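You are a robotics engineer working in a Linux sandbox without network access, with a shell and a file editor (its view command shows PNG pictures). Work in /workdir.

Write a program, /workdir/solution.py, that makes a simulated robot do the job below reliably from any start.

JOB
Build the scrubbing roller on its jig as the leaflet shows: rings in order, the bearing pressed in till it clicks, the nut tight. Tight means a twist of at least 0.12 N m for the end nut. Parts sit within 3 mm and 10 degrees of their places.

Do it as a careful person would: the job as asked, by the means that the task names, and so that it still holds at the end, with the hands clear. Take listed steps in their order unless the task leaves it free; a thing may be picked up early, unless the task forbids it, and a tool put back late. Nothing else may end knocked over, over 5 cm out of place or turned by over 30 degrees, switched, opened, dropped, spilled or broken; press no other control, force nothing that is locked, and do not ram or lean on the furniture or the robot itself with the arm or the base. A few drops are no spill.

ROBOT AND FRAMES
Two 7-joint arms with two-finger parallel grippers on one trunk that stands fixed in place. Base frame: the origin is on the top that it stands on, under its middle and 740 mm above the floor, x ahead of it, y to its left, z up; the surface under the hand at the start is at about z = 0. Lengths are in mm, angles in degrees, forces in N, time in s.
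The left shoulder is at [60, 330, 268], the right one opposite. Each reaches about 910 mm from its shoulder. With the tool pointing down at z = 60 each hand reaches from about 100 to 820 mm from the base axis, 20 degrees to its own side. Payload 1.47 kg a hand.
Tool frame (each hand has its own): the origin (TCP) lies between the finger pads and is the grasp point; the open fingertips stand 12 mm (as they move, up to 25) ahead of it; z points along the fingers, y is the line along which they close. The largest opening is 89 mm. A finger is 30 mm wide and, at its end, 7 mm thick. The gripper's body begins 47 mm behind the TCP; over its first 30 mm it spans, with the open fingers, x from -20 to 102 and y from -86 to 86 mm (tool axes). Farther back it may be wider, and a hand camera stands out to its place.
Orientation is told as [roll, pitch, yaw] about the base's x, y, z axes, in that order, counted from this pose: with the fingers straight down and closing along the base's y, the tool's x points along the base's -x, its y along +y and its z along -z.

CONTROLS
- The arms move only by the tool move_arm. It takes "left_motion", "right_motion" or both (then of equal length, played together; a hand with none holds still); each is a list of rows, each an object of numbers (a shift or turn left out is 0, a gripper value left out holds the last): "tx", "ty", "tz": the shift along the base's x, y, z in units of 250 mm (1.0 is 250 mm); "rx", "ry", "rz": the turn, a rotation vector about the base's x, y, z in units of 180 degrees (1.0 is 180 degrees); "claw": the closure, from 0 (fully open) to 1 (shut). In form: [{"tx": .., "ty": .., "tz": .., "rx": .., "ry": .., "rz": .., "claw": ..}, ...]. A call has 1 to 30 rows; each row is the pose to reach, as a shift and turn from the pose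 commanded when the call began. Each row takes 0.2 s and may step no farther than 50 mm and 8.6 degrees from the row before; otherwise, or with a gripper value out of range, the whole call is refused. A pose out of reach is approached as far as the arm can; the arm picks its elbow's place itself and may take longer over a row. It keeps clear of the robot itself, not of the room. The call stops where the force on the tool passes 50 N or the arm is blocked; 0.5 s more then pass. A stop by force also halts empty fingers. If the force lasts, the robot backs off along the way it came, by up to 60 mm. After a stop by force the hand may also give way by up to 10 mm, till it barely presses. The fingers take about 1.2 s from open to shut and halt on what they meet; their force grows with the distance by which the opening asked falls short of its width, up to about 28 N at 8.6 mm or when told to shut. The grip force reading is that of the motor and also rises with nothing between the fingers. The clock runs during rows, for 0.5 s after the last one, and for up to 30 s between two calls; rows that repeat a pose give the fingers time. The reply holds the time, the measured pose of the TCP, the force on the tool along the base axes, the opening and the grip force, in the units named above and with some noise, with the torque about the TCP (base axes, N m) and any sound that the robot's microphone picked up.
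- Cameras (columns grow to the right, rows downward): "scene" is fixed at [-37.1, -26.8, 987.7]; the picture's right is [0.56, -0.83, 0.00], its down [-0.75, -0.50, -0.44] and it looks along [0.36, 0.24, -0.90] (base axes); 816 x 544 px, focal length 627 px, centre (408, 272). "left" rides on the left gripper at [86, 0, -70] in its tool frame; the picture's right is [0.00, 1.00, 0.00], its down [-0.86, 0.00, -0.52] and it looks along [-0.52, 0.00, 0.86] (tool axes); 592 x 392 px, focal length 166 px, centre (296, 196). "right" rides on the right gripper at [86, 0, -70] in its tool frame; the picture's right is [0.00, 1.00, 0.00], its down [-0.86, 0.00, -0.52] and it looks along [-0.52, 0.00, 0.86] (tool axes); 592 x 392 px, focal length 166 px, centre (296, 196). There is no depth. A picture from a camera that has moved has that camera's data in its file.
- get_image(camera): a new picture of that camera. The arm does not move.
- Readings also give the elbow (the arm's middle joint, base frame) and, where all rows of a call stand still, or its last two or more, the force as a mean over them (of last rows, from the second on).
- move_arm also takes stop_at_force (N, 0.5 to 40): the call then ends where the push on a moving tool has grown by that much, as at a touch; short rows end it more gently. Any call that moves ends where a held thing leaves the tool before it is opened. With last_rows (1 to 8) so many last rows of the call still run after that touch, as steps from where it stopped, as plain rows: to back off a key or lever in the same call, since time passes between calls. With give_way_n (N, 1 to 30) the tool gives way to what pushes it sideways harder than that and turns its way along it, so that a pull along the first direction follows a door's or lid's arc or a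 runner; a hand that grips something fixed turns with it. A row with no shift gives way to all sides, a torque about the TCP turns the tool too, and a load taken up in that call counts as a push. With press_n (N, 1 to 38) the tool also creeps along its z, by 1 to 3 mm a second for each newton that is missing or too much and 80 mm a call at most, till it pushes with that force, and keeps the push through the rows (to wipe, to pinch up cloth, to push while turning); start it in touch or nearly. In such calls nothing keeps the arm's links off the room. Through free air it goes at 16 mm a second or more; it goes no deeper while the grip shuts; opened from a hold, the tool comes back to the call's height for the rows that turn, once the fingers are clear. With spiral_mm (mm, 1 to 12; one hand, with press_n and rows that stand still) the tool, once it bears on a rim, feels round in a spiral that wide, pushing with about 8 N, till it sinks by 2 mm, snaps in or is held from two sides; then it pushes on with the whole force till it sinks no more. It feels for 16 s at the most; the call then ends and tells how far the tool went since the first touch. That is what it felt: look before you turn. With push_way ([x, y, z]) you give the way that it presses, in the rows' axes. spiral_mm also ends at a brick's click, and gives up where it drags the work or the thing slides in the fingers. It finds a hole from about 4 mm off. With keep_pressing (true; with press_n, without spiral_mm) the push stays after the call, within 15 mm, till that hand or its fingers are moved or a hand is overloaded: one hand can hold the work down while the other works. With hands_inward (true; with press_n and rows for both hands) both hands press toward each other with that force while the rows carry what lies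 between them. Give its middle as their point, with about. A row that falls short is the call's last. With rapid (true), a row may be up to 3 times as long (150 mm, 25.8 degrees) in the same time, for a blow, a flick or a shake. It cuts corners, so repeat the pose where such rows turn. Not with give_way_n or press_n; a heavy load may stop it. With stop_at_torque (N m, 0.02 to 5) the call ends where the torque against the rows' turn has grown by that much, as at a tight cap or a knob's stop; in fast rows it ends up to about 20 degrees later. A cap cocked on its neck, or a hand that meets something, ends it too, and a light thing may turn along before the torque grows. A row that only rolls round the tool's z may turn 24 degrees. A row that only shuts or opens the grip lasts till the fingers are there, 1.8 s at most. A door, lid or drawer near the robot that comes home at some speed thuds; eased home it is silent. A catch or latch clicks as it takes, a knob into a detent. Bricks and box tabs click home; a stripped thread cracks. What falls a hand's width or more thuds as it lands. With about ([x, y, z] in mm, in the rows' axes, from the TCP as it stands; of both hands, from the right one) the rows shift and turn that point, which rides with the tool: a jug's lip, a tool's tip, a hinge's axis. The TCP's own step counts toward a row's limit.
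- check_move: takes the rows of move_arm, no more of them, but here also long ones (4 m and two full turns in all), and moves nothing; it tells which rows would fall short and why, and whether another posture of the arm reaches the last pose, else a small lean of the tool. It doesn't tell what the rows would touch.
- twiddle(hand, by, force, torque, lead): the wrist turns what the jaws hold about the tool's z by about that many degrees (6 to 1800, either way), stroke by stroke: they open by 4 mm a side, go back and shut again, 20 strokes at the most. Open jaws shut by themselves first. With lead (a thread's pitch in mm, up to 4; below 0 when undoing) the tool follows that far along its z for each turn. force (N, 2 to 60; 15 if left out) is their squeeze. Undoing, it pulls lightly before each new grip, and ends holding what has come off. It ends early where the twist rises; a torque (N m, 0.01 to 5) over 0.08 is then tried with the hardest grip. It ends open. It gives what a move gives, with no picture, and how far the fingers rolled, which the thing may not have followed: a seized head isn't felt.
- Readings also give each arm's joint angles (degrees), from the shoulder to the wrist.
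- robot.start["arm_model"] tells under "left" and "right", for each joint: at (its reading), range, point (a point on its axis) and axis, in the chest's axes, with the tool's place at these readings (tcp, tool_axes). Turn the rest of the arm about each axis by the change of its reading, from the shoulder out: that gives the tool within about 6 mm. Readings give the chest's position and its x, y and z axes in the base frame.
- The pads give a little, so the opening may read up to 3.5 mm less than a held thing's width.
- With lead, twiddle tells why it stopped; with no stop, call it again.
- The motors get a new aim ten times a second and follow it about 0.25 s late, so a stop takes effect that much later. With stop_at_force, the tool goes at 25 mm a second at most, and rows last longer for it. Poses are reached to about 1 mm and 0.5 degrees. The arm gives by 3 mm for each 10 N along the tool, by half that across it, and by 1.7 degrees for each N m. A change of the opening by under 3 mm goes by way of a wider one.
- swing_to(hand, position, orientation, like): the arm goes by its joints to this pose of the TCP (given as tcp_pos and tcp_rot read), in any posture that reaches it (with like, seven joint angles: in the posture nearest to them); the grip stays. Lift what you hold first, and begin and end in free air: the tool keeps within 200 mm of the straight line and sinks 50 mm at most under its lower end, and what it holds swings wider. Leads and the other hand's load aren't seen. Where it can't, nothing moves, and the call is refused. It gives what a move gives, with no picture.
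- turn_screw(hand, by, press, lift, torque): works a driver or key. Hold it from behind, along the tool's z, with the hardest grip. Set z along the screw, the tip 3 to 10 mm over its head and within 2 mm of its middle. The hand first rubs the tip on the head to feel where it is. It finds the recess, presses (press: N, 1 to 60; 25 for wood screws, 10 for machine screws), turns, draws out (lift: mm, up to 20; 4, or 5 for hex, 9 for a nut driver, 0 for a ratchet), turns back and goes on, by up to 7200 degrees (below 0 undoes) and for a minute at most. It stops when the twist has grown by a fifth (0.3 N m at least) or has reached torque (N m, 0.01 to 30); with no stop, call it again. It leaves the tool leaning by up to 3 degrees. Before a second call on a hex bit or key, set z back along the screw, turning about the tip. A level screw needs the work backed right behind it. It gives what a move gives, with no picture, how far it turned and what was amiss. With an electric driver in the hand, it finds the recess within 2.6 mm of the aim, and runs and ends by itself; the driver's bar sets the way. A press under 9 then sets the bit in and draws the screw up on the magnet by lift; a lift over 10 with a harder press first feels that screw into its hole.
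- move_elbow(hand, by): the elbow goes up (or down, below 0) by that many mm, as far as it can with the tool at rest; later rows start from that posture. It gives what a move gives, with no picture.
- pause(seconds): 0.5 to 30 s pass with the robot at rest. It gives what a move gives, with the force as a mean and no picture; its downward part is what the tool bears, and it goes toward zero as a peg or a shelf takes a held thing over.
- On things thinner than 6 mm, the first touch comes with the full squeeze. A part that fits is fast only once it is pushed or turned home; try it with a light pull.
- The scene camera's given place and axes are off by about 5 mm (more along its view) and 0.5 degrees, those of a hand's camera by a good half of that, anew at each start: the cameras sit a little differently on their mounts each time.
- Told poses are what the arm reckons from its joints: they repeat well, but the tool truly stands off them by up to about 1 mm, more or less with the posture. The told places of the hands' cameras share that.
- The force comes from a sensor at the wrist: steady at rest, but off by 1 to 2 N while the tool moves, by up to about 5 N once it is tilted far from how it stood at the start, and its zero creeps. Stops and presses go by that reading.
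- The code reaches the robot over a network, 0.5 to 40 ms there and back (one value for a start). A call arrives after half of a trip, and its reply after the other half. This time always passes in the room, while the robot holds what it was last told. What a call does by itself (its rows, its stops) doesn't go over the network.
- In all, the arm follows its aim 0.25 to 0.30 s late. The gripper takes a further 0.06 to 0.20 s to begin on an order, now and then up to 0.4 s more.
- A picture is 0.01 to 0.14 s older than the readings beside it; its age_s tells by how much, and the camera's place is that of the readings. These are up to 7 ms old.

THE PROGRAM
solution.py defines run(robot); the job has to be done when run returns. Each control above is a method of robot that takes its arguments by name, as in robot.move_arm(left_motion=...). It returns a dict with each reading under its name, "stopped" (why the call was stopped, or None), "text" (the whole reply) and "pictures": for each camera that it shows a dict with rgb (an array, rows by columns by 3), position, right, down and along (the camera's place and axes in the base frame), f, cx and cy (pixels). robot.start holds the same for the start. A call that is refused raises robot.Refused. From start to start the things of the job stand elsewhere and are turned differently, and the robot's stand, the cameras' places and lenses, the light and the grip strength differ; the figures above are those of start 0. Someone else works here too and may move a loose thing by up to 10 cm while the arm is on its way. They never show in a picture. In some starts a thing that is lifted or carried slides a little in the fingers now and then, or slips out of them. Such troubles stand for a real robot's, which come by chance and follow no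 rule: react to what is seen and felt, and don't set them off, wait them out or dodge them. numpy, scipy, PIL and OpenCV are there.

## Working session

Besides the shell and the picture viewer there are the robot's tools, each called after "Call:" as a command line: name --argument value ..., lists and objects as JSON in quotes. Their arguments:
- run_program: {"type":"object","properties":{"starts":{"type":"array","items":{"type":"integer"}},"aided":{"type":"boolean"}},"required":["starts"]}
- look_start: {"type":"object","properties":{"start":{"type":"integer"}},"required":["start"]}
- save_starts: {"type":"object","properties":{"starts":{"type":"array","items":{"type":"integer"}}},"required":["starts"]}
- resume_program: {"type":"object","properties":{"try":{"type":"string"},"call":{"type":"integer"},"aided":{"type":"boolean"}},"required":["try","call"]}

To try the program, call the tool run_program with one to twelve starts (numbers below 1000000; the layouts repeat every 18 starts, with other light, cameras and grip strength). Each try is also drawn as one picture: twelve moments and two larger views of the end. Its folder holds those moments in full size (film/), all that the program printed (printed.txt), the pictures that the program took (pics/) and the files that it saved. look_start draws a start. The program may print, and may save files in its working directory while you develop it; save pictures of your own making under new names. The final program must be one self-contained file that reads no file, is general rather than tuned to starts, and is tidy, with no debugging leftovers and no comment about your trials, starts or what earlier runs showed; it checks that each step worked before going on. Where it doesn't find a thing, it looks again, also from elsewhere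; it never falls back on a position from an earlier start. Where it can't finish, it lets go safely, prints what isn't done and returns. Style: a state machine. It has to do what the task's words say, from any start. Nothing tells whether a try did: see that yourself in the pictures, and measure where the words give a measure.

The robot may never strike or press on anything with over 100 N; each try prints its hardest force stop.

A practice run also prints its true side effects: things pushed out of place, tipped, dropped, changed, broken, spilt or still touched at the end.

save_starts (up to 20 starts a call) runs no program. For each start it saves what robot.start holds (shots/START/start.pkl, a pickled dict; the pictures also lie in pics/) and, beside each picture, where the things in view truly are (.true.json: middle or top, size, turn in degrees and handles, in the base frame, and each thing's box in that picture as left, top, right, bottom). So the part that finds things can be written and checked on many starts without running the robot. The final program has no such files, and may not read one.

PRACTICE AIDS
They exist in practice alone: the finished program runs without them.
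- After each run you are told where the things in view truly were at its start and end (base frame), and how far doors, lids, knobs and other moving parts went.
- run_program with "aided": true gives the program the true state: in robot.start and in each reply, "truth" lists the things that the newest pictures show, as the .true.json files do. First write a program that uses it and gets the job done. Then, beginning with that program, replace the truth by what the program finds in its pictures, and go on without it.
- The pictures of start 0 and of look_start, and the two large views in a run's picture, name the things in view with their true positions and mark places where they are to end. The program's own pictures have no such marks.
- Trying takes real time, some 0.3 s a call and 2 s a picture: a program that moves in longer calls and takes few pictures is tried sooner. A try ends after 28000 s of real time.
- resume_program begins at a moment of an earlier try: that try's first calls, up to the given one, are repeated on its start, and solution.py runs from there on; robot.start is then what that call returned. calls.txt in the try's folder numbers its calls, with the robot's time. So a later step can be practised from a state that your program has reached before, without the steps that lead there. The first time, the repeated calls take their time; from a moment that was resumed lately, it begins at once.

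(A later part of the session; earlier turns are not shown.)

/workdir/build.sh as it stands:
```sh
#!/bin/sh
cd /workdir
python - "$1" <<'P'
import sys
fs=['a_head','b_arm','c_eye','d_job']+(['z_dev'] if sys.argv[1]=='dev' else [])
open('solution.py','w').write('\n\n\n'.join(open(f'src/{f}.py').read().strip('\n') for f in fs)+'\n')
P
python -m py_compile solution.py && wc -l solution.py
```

Call:
run_program --starts '[314,315,312]' --aided true

```text
start 314: the program ran to its end; ended at 307 s after 157 calls; force stops 0; side effects: none; picture: runs/041_start314/film.png
truly, at the start (base frame, mm): roller core middle [252.0, 93.0, 94.0], turned -102.0 degrees; climbing ring middle [455.0, 266.0, 8.0], turned -172.0 degrees; blue brush ring middle [156.0, 56.0, 9.0], turned 143.0 degrees; yellow brush ring middle [279.0, 362.0, 9.0], turned 10.0 degrees; blue brush ring middle [371.0, 349.0, 9.0], turned 107.0 degrees; blue brush ring middle [424.0, -223.0, 9.0], turned 134.0 degrees; yellow brush ring middle [395.0, -111.0, 9.0], turned 70.0 degrees; blue brush ring middle [316.0, 188.0, 9.0], turned -31.0 degrees; climbing ring middle [489.0, -20.0, 8.0], turned -19.0 degrees; end disc middle [401.0, 178.0, 8.0], turned 119.0 degrees; roller bearing middle [169.0, 193.0, 4.0], turned 95.0 degrees; end nut middle [491.0, 132.0, 8.0], turned -81.0 degrees; roller leaflet middle [664.0, 50.0, 133.0], turned -90.0 degrees; carton of skimmer baskets middle [655.0, -350.0, 70.0], turned -94.0 degrees
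truly, at the end (base frame, mm): roller core middle [350.0, 50.0, 108.0], turned -29.0 degrees; climbing ring middle [455.0, 266.0, 8.0], turned -172.0 degrees; blue brush ring middle [156.0, 56.0, 9.0], turned 143.0 degrees; yellow brush ring middle [279.0, 362.0, 9.0], turned 10.0 degrees; blue brush ring middle [371.0, 349.0, 9.0], turned 107.0 degrees; blue brush ring middle [424.0, -223.0, 9.0], turned 134.0 degrees; yellow brush ring middle [395.0, -149.0, 9.0], turned 77.0 degrees; blue brush ring middle [320.0, 200.0, 9.0], turned -26.0 degrees; climbing ring middle [489.0, -20.0, 8.0], turned -19.0 degrees; end disc middle [401.0, 178.0, 8.0], turned 119.0 degrees; roller bearing middle [169.0, 193.0, 4.0], turned 95.0 degrees; end nut middle [491.0, 132.0, 8.0], turned -81.0 degrees; roller leaflet middle [664.0, 50.0, 133.0], turned -90.0 degrees; valve rotor middle [290.0, 740.0, 50.0], turned -60.0 degrees; thrust collar middle [235.0, 838.0, 4.0], turned -90.0 degrees; valve lid middle [459.0, 755.0, 28.0], turned -90.0 degrees
Setback: KNOCKED.
Setback: the roller core slipped out of the hand.
Setback: the roller core is no longer where it was.

start 315: the program ran to its end; ended at 237 s after 123 calls; force stops 0; side effects: none; picture: runs/041_start315/film.png
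truly, at the start (base frame, mm): roller core middle [441.0, -358.0, 94.0], turned 97.0 degrees; climbing ring middle [351.0, -388.0, 8.0], turned -70.0 degrees; blue brush ring middle [321.0, -563.0, 9.0], turned -68.0 degrees; yellow brush ring middle [210.0, 166.0, 9.0], turned -145.0 degrees; blue brush ring middle [345.0, 20.0, 9.0], turned -152.0 degrees; blue brush ring middle [228.0, -423.0, 9.0], turned -27.0 degrees; yellow brush ring middle [266.0, -97.0, 9.0], turned 71.0 degrees; blue brush ring middle [473.0, -229.0, 9.0], turned 149.0 degrees; climbing ring middle [196.0, -279.0, 8.0], turned 150.0 degrees; end disc middle [488.0, -44.0, 8.0], turned 20.0 degrees; roller bearing middle [442.0, -132.0, 4.0], turned 77.0 degrees; end nut middle [510.0, -367.0, 8.0], turned -67.0 degrees; roller leaflet middle [649.0, -190.0, 133.0], turned -89.0 degrees; carton of backwash hose middle [655.0, 250.0, 40.0], turned -92.0 degrees
truly, at the end (base frame, mm): roller core middle [350.0, -200.0, 108.0], turned 30.0 degrees; climbing ring middle [351.0, -388.0, 8.0], turned -70.0 degrees; blue brush ring middle [321.0, -563.0, 9.0], turned -68.0 degrees; yellow brush ring middle [210.0, 166.0, 9.0], turned -145.0 degrees; blue brush ring middle [345.0, 20.0, 9.0], turned -152.0 degrees; blue brush ring middle [228.0, -423.0, 9.0], turned -27.0 degrees; yellow brush ring middle [266.0, -97.0, 9.0], turned 71.0 degrees; blue brush ring middle [473.0, -229.0, 9.0], turned 149.0 degrees; climbing ring middle [196.0, -279.0, 8.0], turned 150.0 degrees; end disc middle [488.0, -44.0, 8.0], turned 20.0 degrees; roller bearing middle [442.0, -132.0, 4.0], turned 77.0 degrees; end nut middle [510.0, -367.0, 8.0], turned -67.0 degrees; thrust collar middle [235.0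, 588.0, 4.0], turned -90.0 degrees; roller leaflet middle [649.0, -190.0, 133.0], turned -89.0 degrees; valve rotor middle [290.0, 490.0, 50.0], turned -60.0 degrees; valve lid middle [459.0, 505.0, 28.0], turned -90.0 degrees
Setback: KNOCKED.
Setback: the roller core is no longer where it was.

start 312: the program ran to its end; ended at 224 s after 110 calls; force stops 0; side effects: none; picture: runs/041_start312/film.png
truly, at the start (base frame, mm): roller core middle [366.0, 66.0, 94.0], turned 26.0 degrees; climbing ring middle [150.0, 267.0, 8.0], turned 96.0 degrees; blue brush ring middle [200.0, 104.0, 9.0], turned -66.0 degrees; yellow brush ring middle [279.0, 307.0, 9.0], turned 61.0 degrees; blue brush ring middle [470.0, 156.0, 9.0], turned -121.0 degrees; blue brush ring middle [316.0, -166.0, 9.0], turned 125.0 degrees; yellow brush ring middle [475.0, -39.0, 9.0], turned 53.0 degrees; blue brush ring middle [245.0, 408.0, 9.0], turned -155.0 degrees; climbing ring middle [477.0, 361.0, 8.0], turned -118.0 degrees; end disc middle [387.0, 322.0, 8.0], turned 28.0 degrees; roller bearing middle [345.0, 476.0, 4.0], turned 124.0 degrees; end nut middle [457.0, 37.0, 8.0], turned -162.0 degrees; roller leaflet middle [664.0, 200.0, 133.0], turned -90.0 degrees; carton of skimmer baskets middle [655.0, -200.0, 70.0], turned -94.0 degrees; carton of backwash hose middle [655.0, 650.0, 40.0], turned -92.0 degrees
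truly, at the end (base frame, mm): roller core middle [350.0, 200.0, 108.0], turned 151.0 degrees; climbing ring middle [150.0, 267.0, 8.0], turned 96.0 degrees; blue brush ring middle [194.0, 105.0, 9.0], turned -65.0 degrees; yellow brush ring middle [279.0, 307.0, 9.0], turned 61.0 degrees; blue brush ring middle [470.0, 156.0, 9.0], turned -121.0 degrees; blue brush ring middle [316.0, -166.0, 9.0], turned 125.0 degrees; yellow brush ring middle [475.0, -39.0, 9.0], turned 53.0 degrees; blue brush ring middle [245.0, 408.0, 9.0], turned -155.0 degrees; climbing ring middle [477.0, 361.0, 8.0], turned -118.0 degrees; end disc middle [387.0, 322.0, 8.0], turned 28.0 degrees; roller bearing middle [345.0, 476.0, 4.0], turned 124.0 degrees; end nut middle [457.0, 37.0, 8.0], turned -162.0 degrees; roller leaflet middle [664.0, 200.0, 133.0], turned -90.0 degrees
Setback: KNOCKED.
```

```bash
cd /workdir && ./build.sh && awk 'length>118' solution.py; grep -nE "KNOCK|_Spy|open\(|truth|start [0-9]|trial|debug" solution.py; python -m pyflakes solution.py 2>&1 | head; cp solution.py /workdir/final_v3.py; tail -5 solution.py
```

```text
1493 solution.py
python3.13: No module named pyflakes
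        print("Giving up. Not done:", ", ".join(kind.name for kind, _ in STEPS[self.step:]))


def run(robot):
    Job(robot).run()
```

```bash
cd /workdir && ls runs | tail -30 | tr '\n' ' '; echo; ls runs/035_start1029 | head -20; cat runs/035_start1029/printed.txt | head -30; ls dev
```

```text
035_start1022 035_start1023 035_start1024 035_start1025 035_start1026 035_start1027 035_start1028 035_start1029 035_start1030 035_start1031 036_start1025 037_start1025 038_start1025 039_start306 039_start307 039_start308 039_start309 039_start310 039_start311 039_start312 039_start313 040_start301 040_start312 040_start314 040_start315 040_start316 040_start317 041_start312 041_start314 041_start315 
calls.txt
film
film.png
pics
printed.txt
solution.py
The roller core is in place.
The climbing ring is in place.
The blue brush ring is in place.
Setback: the yellow brush ring has shifted in the hand.
The yellow brush ring is in place.
The blue brush ring is in place.
The blue brush ring is in place.
The yellow brush ring is in place.
The blue brush ring is in place.
The climbing ring is in place.
The end disc is in place.
The roller bearing is in place.
The end nut is in place.
The roller is built: rings in order, bearing clicked in, nut tight.
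angles.py
base.py
brief.sh
data.py
e1.py
e10.py
e2.py
e3.py
e4.py
e5.py
e6.py
e7.py
e8.py
e9.py
ed.py
ev_coarse.py
ev_find.py
ev_flip.py
ev_height.py
ev_measure.py
exp_posture.py
lay.py
lib.py
m0.py
mont.py
states.sh
tools.py
why.py
x.py
```

Call:
run_program --starts '[1032,1033,1034,1035,1036,1037,1038,1039,1040,1041,1042,1043]'

```text
start 1032: the program ran to its end; ended at 750 s after 328 calls; force stops 0; side effects: none; picture: runs/042_start1032/film.png
truly, at the start (base frame, mm): roller core middle [366.0, 66.0, 94.0], turned 26.0 degrees; climbing ring middle [150.0, 267.0, 8.0], turned 96.0 degrees; blue brush ring middle [200.0, 104.0, 9.0], turned -66.0 degrees; yellow brush ring middle [279.0, 307.0, 9.0], turned 61.0 degrees; blue brush ring middle [470.0, 156.0, 9.0], turned -121.0 degrees; blue brush ring middle [316.0, -166.0, 9.0], turned 125.0 degrees; yellow brush ring middle [475.0, -39.0, 9.0], turned 53.0 degrees; blue brush ring middle [245.0, 408.0, 9.0], turned -155.0 degrees; climbing ring middle [477.0, 361.0, 8.0], turned -118.0 degrees; end disc middle [387.0, 322.0, 8.0], turned 28.0 degrees; roller bearing middle [345.0, 476.0, 4.0], turned 124.0 degrees; end nut middle [457.0, 37.0, 8.0], turned -162.0 degrees; roller leaflet middle [664.0, 200.0, 133.0], turned -90.0 degrees; carton of skimmer baskets middle [655.0, -200.0, 70.0], turned -94.0 degrees; carton of backwash hose middle [655.0, 650.0, 40.0], turned -92.0 degrees
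truly, at the end (base frame, mm): roller core middle [350.0, 200.0, 108.0], turned 146.0 degrees; climbing ring middle [350.0, 200.0, 166.0], turned 147.0 degrees; blue brush ring middle [350.0, 200.0, 95.0], turned -33.0 degrees; yellow brush ring middle [350.0, 200.0, 77.0], turned 147.0 degrees; blue brush ring middle [350.0, 200.0, 59.0], turned -93.0 degrees; blue brush ring middle [350.0, 200.0, 149.0], turned 148.0 degrees; yellow brush ring middle [350.0, 200.0, 131.0], turned 87.0 degrees; blue brush ring middle [350.0, 200.0, 113.0], turned 147.0 degrees; climbing ring middle [350.0, 200.0, 42.0], turned 87.0 degrees; end disc middle [350.0, 200.0, 182.0], turned -34.0 degrees; roller bearing middle [350.0, 200.0, 189.0], turned 94.0 degrees; end nut middle [350.0, 200.0, 202.0], turned 113.0 degrees; valve rotor middle [290.0, 890.0, 50.0], turned -60.0 degrees
Setback: the roller core has shifted in the hand.
The roller core is in place.
The climbing ring is in place.
The blue brush ring is in place.
The yellow brush ring is in place.
The blue brush ring is in place.
The blue brush ring is in place.
The yellow brush ring is in place.
The blue brush ring is in place.
The climbing ring is in place.
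The end disc is in place.
The roller bearing is in place.
The end nut is in place.
The roller is built: rings in order, bearing clicked in, nut tight.

start 1033: the program ran to its end; ended at 684 s after 284 calls; force stops 0; side effects: none; picture: runs/042_start1033/film.png
truly, at the start (base frame, mm): roller core middle [334.0, 84.0, 94.0], turned 120.0 degrees; climbing ring middle [249.0, 466.0, 8.0], turned 149.0 degrees; blue brush ring middle [491.0, -92.0, 9.0], turned 99.0 degrees; yellow brush ring middle [227.0, 48.0, 9.0], turned -94.0 degrees; blue brush ring middle [452.0, 330.0, 9.0], turned 67.0 degrees; blue brush ring middle [321.0, 331.0, 9.0], turned 81.0 degrees; yellow brush ring middle [355.0, -32.0, 9.0], turned -99.0 degrees; blue brush ring middle [349.0, 430.0, 9.0], turned -160.0 degrees; climbing ring middle [355.0, -134.0, 8.0], turned -79.0 degrees; end disc middle [448.0, 71.0, 8.0], turned -118.0 degrees; roller bearing middle [358.0, 563.0, 4.0], turned -108.0 degrees; end nut middle [459.0, 201.0, 8.0], turned -74.0 degrees; roller leaflet middle [619.0, 220.0, 133.0], turned -90.0 degrees; carton of skimmer baskets middle [655.0, -200.0, 70.0], turned -94.0 degrees
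truly, at the end (base frame, mm): roller core middle [350.0, 200.0, 108.0], turned 147.0 degrees; climbing ring middle [350.0, 200.0, 42.0], turned 83.0 degrees; blue brush ring middle [350.0, 200.0, 149.0], turned -92.0 degrees; yellow brush ring middle [350.0, 200.0, 77.0], turned -33.0 degrees; blue brush ring middle [350.0, 200.0, 95.0], turned -155.0 degrees; blue brush ring middle [350.0, 200.0, 59.0], turned -34.0 degrees; yellow brush ring middle [350.0, 200.0, 131.0], turned -95.0 degrees; blue brush ring middle [350.0, 200.0, 113.0], turned 148.0 degrees; climbing ring middle [350.0, 200.0, 166.0], turned -29.0 degrees; end disc middle [350.0, 200.0, 182.0], turned 28.0 degrees; roller bearing middle [350.0, 200.0, 189.0], turned 153.0 degrees; end nut middle [350.0, 200.0, 202.0], turned -61.0 degrees; valve rotor middle [290.0, 890.0, 50.0], turned -60.0 degrees
The roller core is in place.
The climbing ring is in place.
The blue brush ring is in place.
The yellow brush ring is in place.
The blue brush ring is in place.
The blue brush ring is in place.
The yellow brush ring is in place.
The blue brush ring is in place.
The climbing ring is in place.
The end disc is in place.
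The roller bearing is in place.
The end nut is in place.
The roller is built: rings in order, bearing clicked in, nut tight.

start 1034: the program ran to its end; ended at 793 s after 342 calls; force stops 0; side effects: none; picture: runs/042_start1034/film.png
truly, at the start (base frame, mm): roller core middle [252.0, 93.0, 94.0], turned -102.0 degrees; climbing ring middle [455.0, 266.0, 8.0], turned -172.0 degrees; blue brush ring middle [156.0, 56.0, 9.0], turned 143.0 degrees; yellow brush ring middle [279.0, 362.0, 9.0], turned 10.0 degrees; blue brush ring middle [371.0, 349.0, 9.0], turned 107.0 degrees; blue brush ring middle [424.0, -223.0, 9.0], turned 134.0 degrees; yellow brush ring middle [395.0, -111.0, 9.0], turned 70.0 degrees; blue brush ring middle [316.0, 188.0, 9.0], turned -31.0 degrees; climbing ring middle [489.0, -20.0, 8.0], turned -19.0 degrees; end disc middle [401.0, 178.0, 8.0], turned 119.0 degrees; roller bearing middle [169.0, 193.0, 4.0], turned 95.0 degrees; end nut middle [491.0, 132.0, 8.0], turned -81.0 degrees; roller leaflet middle [664.0, 50.0, 133.0], turned -90.0 degrees; carton of backwash hose middle [655.0, 500.0, 40.0], turned -92.0 degrees; valve lid middle [459.0, 755.0, 28.0], turned -90.0 degrees
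truly, at the end (base frame, mm): roller core middle [350.0, 50.0, 108.0], turned -153.0 degrees; climbing ring middle [350.0, 50.0, 166.0], turned 147.0 degrees; blue brush ring middle [350.0, 50.0, 95.0], turned 147.0 degrees; yellow brush ring middle [350.0, 50.0, 131.0], turned -31.0 degrees; blue brush ring middle [350.0, 50.0, 149.0], turned 27.0 degrees; blue brush ring middle [350.0, 50.0, 113.0], turned 145.0 degrees; yellow brush ring middle [350.0, 50.0, 77.0], turned 88.0 degrees; blue brush ring middle [350.0, 50.0, 59.0], turned -32.0 degrees; climbing ring middle [350.0, 49.0, 42.0], turned -154.0 degrees; end disc middle [350.0, 50.0, 182.0], turned 87.0 degrees; roller bearing middle [350.0, 50.0, 189.0], turned 110.0 degrees; end nut middle [350.0, 50.0, 202.0], turned -83.0 degrees; valve rotor middle [290.0, 740.0, 50.0], turned -60.0 degrees; valve lid middle [459.0, 755.0, 28.0], turned -90.0 degrees
The roller core is in place.
The climbing ring is in place.
The blue brush ring is in place.
The yellow brush ring is in place.
The blue brush ring is in place.
Setback: the blue brush ring has shifted in the hand.
The blue brush ring is in place.
Setback: the yellow brush ring is not under the hand.
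The yellow brush ring is in place.
The blue brush ring is in place.
The climbing ring is in place.
The end disc is in place.
The roller bearing is in place.
The end nut is in place.
The roller is built: rings in order, bearing clicked in, nut tight.

start 1035: the program ran to its end; ended at 797 s after 339 calls; force stops 0; side effects: none; picture: runs/042_start1035/film.png
truly, at the start (base frame, mm): roller core middle [441.0, -358.0, 94.0], turned 97.0 degrees; climbing ring middle [351.0, -388.0, 8.0], turned -70.0 degrees; blue brush ring middle [321.0, -563.0, 9.0], turned -68.0 degrees; yellow brush ring middle [210.0, 166.0, 9.0], turned -145.0 degrees; blue brush ring middle [345.0, 20.0, 9.0], turned -152.0 degrees; blue brush ring middle [228.0, -423.0, 9.0], turned -27.0 degrees; yellow brush ring middle [266.0, -97.0, 9.0], turned 71.0 degrees; blue brush ring middle [473.0, -229.0, 9.0], turned 149.0 degrees; climbing ring middle [196.0, -279.0, 8.0], turned 150.0 degrees; end disc middle [488.0, -44.0, 8.0], turned 20.0 degrees; roller bearing middle [442.0, -132.0, 4.0], turned 77.0 degrees; end nut middle [510.0, -367.0, 8.0], turned -67.0 degrees; roller leaflet middle [649.0, -190.0, 133.0], turned -89.0 degrees; carton of skimmer baskets middle [655.0, -600.0, 70.0], turned -94.0 degrees
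truly, at the end (base frame, mm): roller core middle [350.0, -200.0, 108.0], turned 146.0 degrees; climbing ring middle [350.0, -200.0, 166.0], turned -35.0 degrees; blue brush ring middle [350.0, -200.0, 149.0], turned -31.0 degrees; yellow brush ring middle [350.0, -200.0, 131.0], turned 147.0 degrees; blue brush ring middle [350.0, -200.0, 95.0], turned -154.0 degrees; blue brush ring middle [350.0, -200.0, 113.0], turned 26.0 degrees; yellow brush ring middle [350.0, -200.0, 77.0], turned 26.0 degrees; blue brush ring middle [350.0, -200.0, 59.0], turned 29.0 degrees; climbing ring middle [350.0, -200.0, 42.0], turned -155.0 degrees; end disc middle [350.0, -200.0, 182.0], turned -94.0 degrees; roller bearing middle [350.0, -200.0, 189.0], turned 47.0 degrees; end nut middle [350.0, -200.0, 202.0], turned -92.0 degrees; valve rotor middle [290.0, 490.0, 50.0], turned -60.0 degrees; valve lid middle [459.0, 505.0, 28.0], turned -90.0 degrees
The roller core is in place.
The climbing ring is in place.
The blue brush ring is in place.
Setback: the yellow brush ring is not under the hand.
The yellow brush ring is in place.
The blue brush ring is in place.
The blue brush ring is in place.
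The yellow brush ring is in place.
The blue brush ring is in place.
The climbing ring is in place.
The end disc is in place.
The roller bearing is in place.
The end nut is in place.
The roller is built: rings in order, bearing clicked in, nut tight.

start 1036: the program ran to its end; ended at 885 s after 388 calls; force stops 0; side effects: none; picture: runs/042_start1036/film.png
truly, at the start (base frame, mm): roller core middle [488.0, 21.0, 94.0], turned -68.0 degrees; climbing ring middle [402.0, 467.0, 8.0], turned 125.0 degrees; blue brush ring middle [222.0, 229.0, 9.0], turned -99.0 degrees; yellow brush ring middle [413.0, 279.0, 9.0], turned -163.0 degrees; blue brush ring middle [201.0, 376.0, 9.0], turned 116.0 degrees; blue brush ring middle [381.0, -5.0, 9.0], turned 10.0 degrees; yellow brush ring middle [473.0, -122.0, 9.0], turned -44.0 degrees; climbing ring middle [153.0, -19.0, 8.0], turned 135.0 degrees; end disc middle [501.0, 447.0, 8.0], turned 169.0 degrees; roller bearing middle [521.0, 291.0, 4.0], turned -56.0 degrees; end nut middle [511.0, 182.0, 8.0], turned -142.0 degrees; roller leaflet middle [664.0, 200.0, 133.0], turned -90.0 degrees; carton of skimmer baskets middle [655.0, -200.0, 70.0], turned -94.0 degrees
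truly, at the end (base frame, mm): roller core middle [350.0, 200.0, 108.0], turned 28.0 degrees; climbing ring middle [350.0, 200.0, 42.0], turned 87.0 degrees; blue brush ring middle [350.0, 200.0, 113.0], turned -33.0 degrees; yellow brush ring middle [350.0, 200.0, 77.0], turned 147.0 degrees; blue brush ring middle [350.0, 200.0, 95.0], turned 87.0 degrees; blue brush ring middle [350.0, 200.0, 59.0], turned 29.0 degrees; yellow brush ring middle [350.0, 200.0, 131.0], turned -31.0 degrees; blue brush ring middle [350.0, 200.0, 149.0], turned -31.0 degrees; climbing ring middle [350.0, 200.0, 166.0], turned -155.0 degrees; end disc middle [350.0, 200.0, 182.0], turned 88.0 degrees; roller bearing middle [350.0, 200.0, 189.0], turned 34.0 degrees; end nut middle [350.0, 200.0, 202.0], turned -111.0 degrees; valve rotor middle [290.0, 890.0, 50.0], turned -60.0 degrees
Setback: the roller core has shifted in the hand.
The roller core is in place.
The climbing ring is in place.
Setback: the blue brush ring is not under the hand.
The blue brush ring is in place.
The yellow brush ring is in place.
The blue brush ring is in place.
The blue brush ring is in place.
The yellow brush ring is in place.
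The blue brush ring is in place.
The climbing ring is in place.
The end disc is in place.
The roller bearing is in place.
The end nut is in place.
The roller is built: rings in order, bearing clicked in, nut tight.

start 1037: the program ran to its end; ended at 772 s after 342 calls; force stops 0; side effects: none; picture: runs/042_start1037/film.png
truly, at the start (base frame, mm): roller core middle [469.0, -243.0, 94.0], turned 95.0 degrees; climbing ring middle [133.0, -135.0, 8.0], turned -102.0 degrees; blue brush ring middle [457.0, -599.0, 9.0], turned -16.0 degrees; yellow brush ring middle [506.0, -24.0, 9.0], turned 16.0 degrees; blue brush ring middle [142.0, -26.0, 9.0], turned 58.0 degrees; blue brush ring middle [207.0, -431.0, 9.0], turned -62.0 degrees; yellow brush ring middle [116.0, -524.0, 9.0], turned -81.0 degrees; blue brush ring middle [183.0, -254.0, 9.0], turned 55.0 degrees; climbing ring middle [294.0, -185.0, 8.0], turned 127.0 degrees; end disc middle [229.0, -346.0, 8.0], turned 116.0 degrees; roller bearing middle [425.0, -408.0, 4.0], turned -72.0 degrees; end nut middle [305.0, -382.0, 8.0], turned 146.0 degrees; roller leaflet middle [634.0, -321.0, 133.0], turned -88.0 degrees; carton of backwash hose middle [655.0, 150.0, 40.0], turned -92.0 degrees
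truly, at the end (base frame, mm): roller core middle [350.0, -300.0, 108.0], turned 87.0 degrees; climbing ring middle [350.0, -300.0, 166.0], turned -154.0 degrees; blue brush ring middle [350.0, -300.0, 113.0], turned 27.0 degrees; yellow brush ring middle [350.0, -300.0, 77.0], turned 28.0 degrees; blue brush ring middle [350.0, -300.0, 149.0], turned 26.0 degrees; blue brush ring middle [350.0, -300.0, 95.0], turned -33.0 degrees; yellow brush ring middle [350.0, -300.0, 131.0], turned -31.0 degrees; blue brush ring middle [350.0, -300.0, 59.0], turned 88.0 degrees; climbing ring middle [350.0, -300.0, 42.0], turned 28.0 degrees; end disc middle [350.0, -300.0, 182.0], turned 148.0 degrees; roller bearing middle [350.0, -300.0, 189.0], turned -50.0 degrees; end nut middle [350.0, -300.0, 202.0], turned 167.0 degrees; valve rotor middle [290.0, 390.0, 50.0], turned -60.0 degrees
The roller core is in place.
The climbing ring is in place.
The blue brush ring is in place.
The yellow brush ring is in place.
The blue brush ring is in place.
The blue brush ring is in place.
The yellow brush ring is in place.
The blue brush ring is in place.
The climbing ring is in place.
The end disc is in place.
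The roller bearing is in place.
The end nut is in place.
The roller is built: rings in order, bearing clicked in, nut tight.

start 1038: the program ran to its end; ended at 767 s after 329 calls; force stops 0; side effects: none; picture: runs/042_start1038/film.png
truly, at the start (base frame, mm): roller core middle [496.0, -31.0, 94.0], turned -119.0 degrees; climbing ring middle [365.0, 327.0, 8.0], turned 121.0 degrees; blue brush ring middle [266.0, 419.0, 9.0], turned 106.0 degrees; yellow brush ring middle [184.0, 217.0, 9.0], turned -63.0 degrees; blue brush ring middle [115.0, 440.0, 9.0], turned 174.0 degrees; blue brush ring middle [317.0, -134.0, 9.0], turned 168.0 degrees; yellow brush ring middle [225.0, 101.0, 9.0], turned 114.0 degrees; blue brush ring middle [470.0, 376.0, 9.0], turned -35.0 degrees; climbing ring middle [469.0, -173.0, 8.0], turned 142.0 degrees; end disc middle [509.0, 200.0, 8.0], turned 106.0 degrees; roller bearing middle [497.0, 298.0, 4.0], turned -30.0 degrees; end nut middle [426.0, 242.0, 8.0], turned -26.0 degrees; carton of backwash hose middle [655.0, 650.0, 40.0], turned -92.0 degrees; carton of skimmer baskets middle [655.0, -200.0, 70.0], turned -94.0 degrees; roller leaflet middle [664.0, 200.0, 133.0], turned -90.0 degrees
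truly, at the end (base frame, mm): climbing ring middle [350.0, 200.0, 42.0], turned 26.0 degrees; blue brush ring middle [350.0, 200.0, 95.0], turned 29.0 degrees; yellow brush ring middle [350.0, 200.0, 131.0], turned -30.0 degrees; blue brush ring middle [350.0, 200.0, 113.0], turned 86.0 degrees; blue brush ring middle [350.0, 200.0, 149.0], turned -156.0 degrees; yellow brush ring middle [350.0, 200.0, 77.0], turned 149.0 degrees; blue brush ring middle [350.0, 200.0, 59.0], turned -91.0 degrees; climbing ring middle [350.0, 200.0, 166.0], turned -93.0 degrees; end disc middle [350.0, 200.0, 182.0], turned -93.0 degrees; roller bearing middle [350.0, 200.0, 189.0], turned 115.0 degrees; end nut middle [350.0, 200.0, 202.0], turned -139.0 degrees; valve rotor middle [290.0, 890.0, 50.0], turned -60.0 degrees
The roller core is in place.
The climbing ring is in place.
The blue brush ring is in place.
The yellow brush ring is in place.
The blue brush ring is in place.
The blue brush ring is in place.
The yellow brush ring is in place.
The blue brush ring is in place.
The climbing ring is in place.
The end disc is in place.
The roller bearing is in place.
The end nut is in place.
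The roller is built: rings in order, bearing clicked in, nut tight.

start 1039: the program ran to its end; ended at 881 s after 380 calls; force stops 0; side effects: none; picture: runs/042_start1039/film.png
truly, at the start (base frame, mm): roller core middle [390.0, -350.0, 94.0], turned -41.0 degrees; climbing ring middle [251.0, -262.0, 8.0], turned 68.0 degrees; blue brush ring middle [154.0, -17.0, 9.0], turned -60.0 degrees; yellow brush ring middle [242.0, 108.0, 9.0], turned 53.0 degrees; blue brush ring middle [420.0, -17.0, 9.0], turned 35.0 degrees; blue brush ring middle [502.0, -435.0, 9.0], turned 17.0 degrees; yellow brush ring middle [153.0, -261.0, 9.0], turned -60.0 degrees; blue brush ring middle [276.0, -87.0, 9.0], turned 135.0 degrees; climbing ring middle [160.0, -147.0, 8.0], turned 18.0 degrees; end disc middle [251.0, 9.0, 8.0], turned -159.0 degrees; roller bearing middle [522.0, 12.0, 4.0], turned -77.0 degrees; end nut middle [299.0, -481.0, 8.0], turned 20.0 degrees; roller leaflet middle [665.0, -196.0, 133.0], turned -91.0 degrees; carton of skimmer baskets middle [655.0, -600.0, 70.0], turned -94.0 degrees; carton of backwash hose middle [655.0, 250.0, 40.0], turned -92.0 degrees
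truly, at the end (base frame, mm): roller core middle [350.0, -200.0, 108.0], turned -33.0 degrees; climbing ring middle [350.0, -200.0, 166.0], turned 85.0 degrees; blue brush ring middle [350.0, -200.0, 113.0], turned -96.0 degrees; yellow brush ring middle [350.0, -200.0, 131.0], turned 26.0 degrees; blue brush ring middle [350.0, -200.0, 95.0], turned 27.0 degrees; blue brush ring middle [350.0, -200.0, 149.0], turned -154.0 degrees; yellow brush ring middle [350.0, -200.0, 77.0], turned -93.0 degrees; blue brush ring middle [350.0, -200.0, 59.0], turned 87.0 degrees; climbing ring middle [350.0, -200.0, 42.0], turned -33.0 degrees; end disc middle [350.0, -200.0, 182.0], turned -154.0 degrees; roller bearing middle [350.0, -200.0, 189.0], turned -107.0 degrees; end nut middle [350.0, -200.0, 202.0], turned -24.0 degrees; valve rotor middle [290.0, 490.0, 50.0], turned -60.0 degrees; valve lid middle [459.0, 505.0, 28.0], turned -90.0 degrees
The roller core is in place.
Setback: the climbing ring is not under the hand.
The climbing ring is in place.
The blue brush ring is in place.
The yellow brush ring is in place.
The blue brush ring is in place.
The blue brush ring is in place.
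The yellow brush ring is in place.
The blue brush ring is in place.
The climbing ring is in place.
Setback: the end disc does not sit in its place.
The end disc is in place.
The roller bearing is in place.
The end nut is in place.
The roller is built: rings in order, bearing clicked in, nut tight.

start 1040: the program ran to its end; ended at 827 s after 350 calls; force stops 0; side effects: none; picture: runs/042_start1040/film.png
truly, at the start (base frame, mm): roller core middle [130.0, -79.0, 94.0], turned -128.0 degrees; climbing ring middle [258.0, 193.0, 8.0], turned 154.0 degrees; blue brush ring middle [411.0, -143.0, 9.0], turned 140.0 degrees; yellow brush ring middle [446.0, 364.0, 9.0], turned -3.0 degrees; blue brush ring middle [265.0, 346.0, 9.0], turned 45.0 degrees; blue brush ring middle [389.0, -33.0, 9.0], turned -133.0 degrees; yellow brush ring middle [157.0, -256.0, 9.0], turned 0.0 degrees; blue brush ring middle [96.0, 93.0, 9.0], turned -33.0 degrees; climbing ring middle [290.0, -75.0, 8.0], turned 56.0 degrees; end disc middle [418.0, 108.0, 8.0], turned 144.0 degrees; roller bearing middle [191.0, 74.0, 4.0], turned 155.0 degrees; end nut middle [207.0, -60.0, 8.0], turned 97.0 degrees; roller leaflet middle [605.0, 28.0, 133.0], turned -91.0 degrees; carton of skimmer baskets middle [605.0, -350.0, 70.0], turned -94.0 degrees; carton of backwash hose middle [605.0, 500.0, 40.0], turned -92.0 degrees
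truly, at the end (base frame, mm): roller core middle [300.0, 50.0, 108.0], turned -153.0 degrees; climbing ring middle [300.0, 50.0, 166.0], turned 150.0 degrees; blue brush ring middle [300.0, 50.0, 113.0], turned 145.0 degrees; yellow brush ring middle [300.0, 50.0, 131.0], turned -96.0 degrees; blue brush ring middle [300.0, 50.0, 149.0], turned -30.0 degrees; blue brush ring middle [300.0, 50.0, 59.0], turned -37.0 degrees; yellow brush ring middle [300.0, 50.0, 77.0], turned 26.0 degrees; blue brush ring middle [300.0, 50.0, 95.0], turned -94.0 degrees; climbing ring middle [300.0, 50.0, 42.0], turned 28.0 degrees; end disc middle [300.0, 50.0, 182.0], turned -32.0 degrees; roller bearing middle [300.0, 50.0, 189.0], turned -59.0 degrees; end nut middle [300.0, 50.0, 202.0], turned 19.0 degrees; valve rotor middle [240.0, 740.0, 50.0], turned -60.0 degrees; valve lid middle [409.0, 755.0, 28.0], turned -90.0 degrees
The roller core is in place.
The climbing ring is in place.
The blue brush ring is in place.
The yellow brush ring is in place.
Setback: the blue brush ring is not under the hand.
The blue brush ring is in place.
The blue brush ring is in place.
The yellow brush ring is in place.
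The blue brush ring is in place.
The climbing ring is in place.
The end disc is in place.
The roller bearing is in place.
The end nut is in place.
The roller is built: rings in order, bearing clicked in, nut tight.

start 1041: the program ran to its end; ended at 834 s after 351 calls; force stops 0; side effects: none; picture: runs/042_start1041/film.png
truly, at the start (base frame, mm): roller core middle [444.0, -112.0, 94.0], turned -80.0 degrees; climbing ring middle [178.0, -106.0, 8.0], turned -56.0 degrees; blue brush ring middle [181.0, -236.0, 9.0], turned 14.0 degrees; yellow brush ring middle [206.0, 436.0, 9.0], turned -108.0 degrees; blue brush ring middle [173.0, 214.0, 9.0], turned 103.0 degrees; blue brush ring middle [278.0, -20.0, 9.0], turned 167.0 degrees; yellow brush ring middle [397.0, -23.0, 9.0], turned -94.0 degrees; blue brush ring middle [454.0, 334.0, 9.0], turned 75.0 degrees; climbing ring middle [394.0, 215.0, 8.0], turned 178.0 degrees; end disc middle [481.0, 50.0, 8.0], turned -73.0 degrees; roller bearing middle [223.0, 106.0, 4.0], turned -127.0 degrees; end nut middle [513.0, -84.0, 8.0], turned 131.0 degrees; roller leaflet middle [664.0, 100.0, 133.0], turned -90.0 degrees; carton of backwash hose middle [655.0, 550.0, 40.0], turned -92.0 degrees; carton of skimmer baskets middle [655.0, -300.0, 70.0], turned -94.0 degrees
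truly, at the end (base frame, mm): roller core middle [350.0, 100.0, 108.0], turned -93.0 degrees; climbing ring middle [350.0, 100.0, 166.0], turned -93.0 degrees; blue brush ring middle [350.0, 100.0, 149.0], turned 27.0 degrees; yellow brush ring middle [350.0, 100.0, 131.0], turned 145.0 degrees; blue brush ring middle [350.0, 100.0, 95.0], turned 87.0 degrees; blue brush ring middle [350.0, 100.0, 59.0], turned 147.0 degrees; yellow brush ring middle [350.0, 100.0, 77.0], turned -93.0 degrees; blue brush ring middle [350.0, 100.0, 113.0], turned 27.0 degrees; climbing ring middle [350.0, 100.0, 42.0], turned -152.0 degrees; end disc middle [350.0, 100.0, 182.0], turned -153.0 degrees; roller bearing middle [350.0, 100.0, 189.0], turned -157.0 degrees; end nut middle [350.0, 100.0, 202.0], turned 58.0 degrees
The roller core is in place.
Setback: the climbing ring is not under the hand.
The climbing ring is in place.
The blue brush ring is in place.
The yellow brush ring is in place.
The blue brush ring is in place.
The blue brush ring is in place.
The yellow brush ring is in place.
The blue brush ring is in place.
The climbing ring is in place.
The end disc is in place.
The roller bearing is in place.
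The end nut is in place.
The roller is built: rings in order, bearing clicked in, nut tight.

start 1042: the program ran to its end; ended at 737 s after 321 calls; force stops 0; side effects: none; picture: runs/042_start1042/film.png
truly, at the start (base frame, mm): roller core middle [190.0, 95.0, 94.0], turned 90.0 degrees; climbing ring middle [477.0, 250.0, 8.0], turned -39.0 degrees; blue brush ring middle [502.0, -136.0, 9.0], turned 11.0 degrees; yellow brush ring middle [185.0, 189.0, 9.0], turned 111.0 degrees; blue brush ring middle [442.0, 394.0, 9.0], turned 177.0 degrees; blue brush ring middle [359.0, -104.0, 9.0], turned -106.0 degrees; yellow brush ring middle [376.0, -15.0, 9.0], turned -90.0 degrees; blue brush ring middle [432.0, 128.0, 9.0], turned 59.0 degrees; climbing ring middle [254.0, -4.0, 8.0], turned -156.0 degrees; end disc middle [461.0, 31.0, 8.0], turned 117.0 degrees; roller bearing middle [255.0, 176.0, 4.0], turned 7.0 degrees; end nut middle [470.0, -62.0, 8.0], turned -108.0 degrees; roller leaflet middle [666.0, 105.0, 133.0], turned -90.0 degrees; carton of backwash hose middle [655.0, 550.0, 40.0], turned -92.0 degrees; carton of skimmer baskets middle [655.0, -300.0, 70.0], turned -94.0 degrees
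truly, at the end (base frame, mm): roller core middle [350.0, 100.0, 108.0], turned 25.0 degrees; climbing ring middle [350.0, 100.0, 166.0], turned -96.0 degrees; blue brush ring middle [350.0, 100.0, 113.0], turned -93.0 degrees; yellow brush ring middle [350.0, 100.0, 131.0], turned 147.0 degrees; blue brush ring middle [350.0, 100.0, 149.0], turned 87.0 degrees; blue brush ring middle [350.0, 100.0, 95.0], turned -95.0 degrees; yellow brush ring middle [350.0, 100.0, 77.0], turned -95.0 degrees; blue brush ring middle [350.0, 100.0, 59.0], turned 85.0 degrees; climbing ring middle [350.0, 100.0, 42.0], turned -154.0 degrees; end disc middle [350.0, 100.0, 182.0], turned 143.0 degrees; roller bearing middle [350.0, 100.0, 189.0], turned 34.0 degrees; end nut middle [350.0, 100.0, 202.0], turned 156.0 degrees; valve rotor middle [290.0, 790.0, 50.0], turned -60.0 degrees
Setback: the roller core slipped out of the hand.
The roller core is in place.
The climbing ring is in place.
The blue brush ring is in place.
The yellow brush ring is in place.
The blue brush ring is in place.
The blue brush ring is in place.
The yellow brush ring is in place.
The blue brush ring is in place.
Setback: the climbing ring slipped out of the hand.
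The climbing ring is in place.
The end disc is in place.
The roller bearing is in place.
The end nut is in place.
The roller is built: rings in order, bearing clicked in, nut tight.

start 1043: the program ran to its end; ended at 847 s after 365 calls; force stops 0; side effects: none; picture: runs/042_start1043/film.png
truly, at the start (base frame, mm): roller core middle [434.0, -26.0, 94.0], turned -55.0 degrees; climbing ring middle [327.0, 542.0, 8.0], turned 178.0 degrees; blue brush ring middle [224.0, 112.0, 9.0], turned -105.0 degrees; yellow brush ring middle [392.0, 292.0, 9.0], turned -56.0 degrees; blue brush ring middle [231.0, 371.0, 9.0], turned -33.0 degrees; blue brush ring middle [461.0, -127.0, 9.0], turned 121.0 degrees; yellow brush ring middle [268.0, -136.0, 9.0], turned 32.0 degrees; blue brush ring middle [458.0, 195.0, 9.0], turned 30.0 degrees; climbing ring middle [227.0, 226.0, 8.0], turned 154.0 degrees; end disc middle [315.0, 432.0, 8.0], turned 72.0 degrees; roller bearing middle [240.0, 298.0, 4.0], turned 11.0 degrees; end nut middle [501.0, 84.0, 8.0], turned -26.0 degrees; roller leaflet middle [652.0, 172.0, 133.0], turned -94.0 degrees; carton of skimmer baskets middle [655.0, -250.0, 70.0], turned -94.0 degrees; carton of backwash hose middle [655.0, 600.0, 40.0], turned -92.0 degrees
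truly, at the end (base frame, mm): roller core middle [350.0, 150.0, 108.0], turned -33.0 degrees; climbing ring middle [350.0, 150.0, 166.0], turned 149.0 degrees; blue brush ring middle [350.0, 150.0, 95.0], turned -92.0 degrees; yellow brush ring middle [350.0, 150.0, 77.0], turned -92.0 degrees; blue brush ring middle [350.0, 150.0, 113.0], turned -92.0 degrees; blue brush ring middle [350.0, 150.0, 149.0], turned 149.0 degrees; yellow brush ring middle [350.0, 150.0, 131.0], turned 88.0 degrees; blue brush ring middle [350.0, 150.0, 59.0], turned -32.0 degrees; climbing ring middle [350.0, 150.0, 42.0], turned -153.0 degrees; end disc middle [350.0, 150.0, 182.0], turned 88.0 degrees; roller bearing middle [350.0, 150.0, 189.0], turned -27.0 degrees; end nut middle [350.0, 150.0, 202.0], turned -113.0 degrees; valve rotor middle [290.0, 840.0, 50.0], turned -60.0 degrees; thrust collar middle [235.0, 938.0, 4.0], turned -90.0 degrees
The roller core is in place.
Setback: the climbing ring is not under the hand.
The climbing ring is in place.
The blue brush ring is in place.
The yellow brush ring is in place.
The blue brush ring is in place.
The blue brush ring is in place.
The yellow brush ring is in place.
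The blue brush ring is in place.
The climbing ring is in place.
The end disc is in place.
The roller bearing is in place.
The end nut is in place.
The roller is built: rings in order, bearing clicked in, nut tight.
```

```bash
cd /workdir && cmp solution.py runs/042_start1043/solution.py && echo same; tail -6 runs/042_start1042/calls.txt | cut -c1-260; for r in runs/042_*; do echo "$r built=$(grep -c 'The roller is built' $r/printed.txt) twiddles=$(grep -c twiddle $r/calls.txt) $(grep -h Setback $r/printed.txt | sed 's/Setback: //' | tr '\n' ' ')"; done; grep -n "#" solution.py | grep -v -- "----" | cut -c1-150
```

```text
same
316 600.7 s move_arm
317 660.7 s twiddle
318 731.8 s twiddle
319 731.8 s get_image
320 732.6 s move_arm
321 737.4 s move_arm
runs/042_start1032 built=1 twiddles=2 the roller core has shifted in the hand. 
runs/042_start1033 built=1 twiddles=2 
runs/042_start1034 built=1 twiddles=2 the blue brush ring has shifted in the hand. the yellow brush ring is not under the hand. 
runs/042_start1035 built=1 twiddles=2 the yellow brush ring is not under the hand. 
runs/042_start1036 built=1 twiddles=2 the roller core has shifted in the hand. the blue brush ring is not under the hand. 
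runs/042_start1037 built=1 twiddles=2 
runs/042_start1038 built=1 twiddles=2 
runs/042_start1039 built=1 twiddles=3 the climbing ring is not under the hand. the end disc does not sit in its place. 
runs/042_start1040 built=1 twiddles=2 the blue brush ring is not under the hand. 
runs/042_start1041 built=1 twiddles=2 the climbing ring is not under the hand. 
runs/042_start1042 built=1 twiddles=2 the roller core slipped out of the hand. the climbing ring slipped out of the hand. 
runs/042_start1043 built=1 twiddles=2 the climbing ring is not under the hand. 
26:    width: float  # between the jaws
27:    hold: float   # height of the TCP over the part's foot
31:FALLEN_CORE = Kind("roller core", "dark", 8.0, 18.0, 14.0, 26.5)  # the piece of its shaft that is gripped
40:# The round edges (radius, height over the foot) by which each part is measured.
51:# The least likeness by colour and by edges at which a patch in a far picture counts as a part.
55:# The least match of edges at which a part counts as being on the jig when only a picture tells.
58:# The leaflet's order, with the height at which each part's foot ends.
65:FALLEN_SLOPE, FALLEN_HOLD = 7.8, 145.0  # a fallen core's slope, and how far from its foot it is taken
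66:HEX_END, SHAFT_TIP = 178.5, 202.0  # of the core on the jig
67:LOWEST_HOLD = 136.0  # of a held ring's foot; any lower, and the shaft would meet the palm
69:LEAD_ANGLE = 1.5  # rings go on turned ahead, since tightening drags the roller back in its play
70:KIT_RADIUS = 540.0  # what lies farther from the jig belongs to other work
74:CAMERA_PLACE = (86.0, 0.0, -70.0)  # in the tool frame
75:CAMERA_PLAY = (3.0, 3.0, 6.0, 0.3, 0.3, 0.3)  # how far a hand's camera is apt to sit off: shift and turn
78:PLAIN_JOINTS = (0, -30, 0, 130, 0, 80, 0)  # the hand straight ahead of its shoulder, the elbow up
80:QUARTER_TURN = (-62, 28)  # the leans at which a part is taken and laid down to turn it on its side
81:MAX_TRIES, MAX_STATES = 8, 80  # for one part
82:LOOKOUTS = ((480, -20), (330, -50), (480, -55), (330, 20), (480, 25), (330, 60))  # distance, azimuth
231:            # Each arrival scatters a little; the running mean finds the commanded pose.
314:    boxes = (((-15, 15), (half, half + 8), (-12, finger_reach(gap))),  # finger
315:             ((-15, 15), (half, half + 22), (-30, -12)),               # knuckle
316:             ((-15, 15), (40, 60 + 0.3 * gap), (-77, -30)),            # linkage
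317:             ((-24, 24), (0, 52), (-80, -47)),                         # palm
318:             ((-40, 40), (0, 52), (-150, -80)),                        # body
319:             ((-58, -40), (0, 18), (-125, -80)),                       # plug
320:             ((24, 105), (0, 14), (-100, -56)),                        # camera
321:             ((-50, 50), (0, 50), (-230, -150)))                       # wrist
578:            parts.append(scale * np.arcsinh(off / scale))  # stray edge points count little
607:        taken &= cv2.dilate(large, np.ones((7, 7)))  # gives the corners back
656:    if view.on_hand:  # the dark fingers stand in the picture's lower half
660:    scores[BEARING] *= (along > PLATE_HALF + 8) | (across > PLATE_HALF + 23)  # or it is a corner or a lug
745:    scores *= np.abs(wrap(angles[:, None] - [view.azimuth(gear) for gear in gears])) > 25  # or it may be standing
781:    lowest = seat - (24 if kind in RINGS else 3)  # far enough down to tell a ring from the one before
813:    if spot.kind is FALLEN_CORE:  # the jaws across its shaft, the wrist over its tip
829:        self.overviews = []   # the fixed camera's first picture, then the hands' from over the jig
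832:        self.pegs = {}        # the jig's place as each arm's own camera and joints have it
834:        self.spots = []       # loose parts
921:        posts = [(0, 0, 48, 135), (-35, 0, 20, 999)]  # the camera mast
1129:        turn = wrap(spot.angle - self.grasp.yaw, 60) if spot.kind is CORE else 0.0  # the jaws take its flats
1267:            yaw += 120  # leaves the wrist room to start the thread
1286:            offset /= 2  # its gear is far from the camera, so the picture gets half the weight
1398:        arm.load = None  # from here on it hangs on the thread and must not be lifted
```

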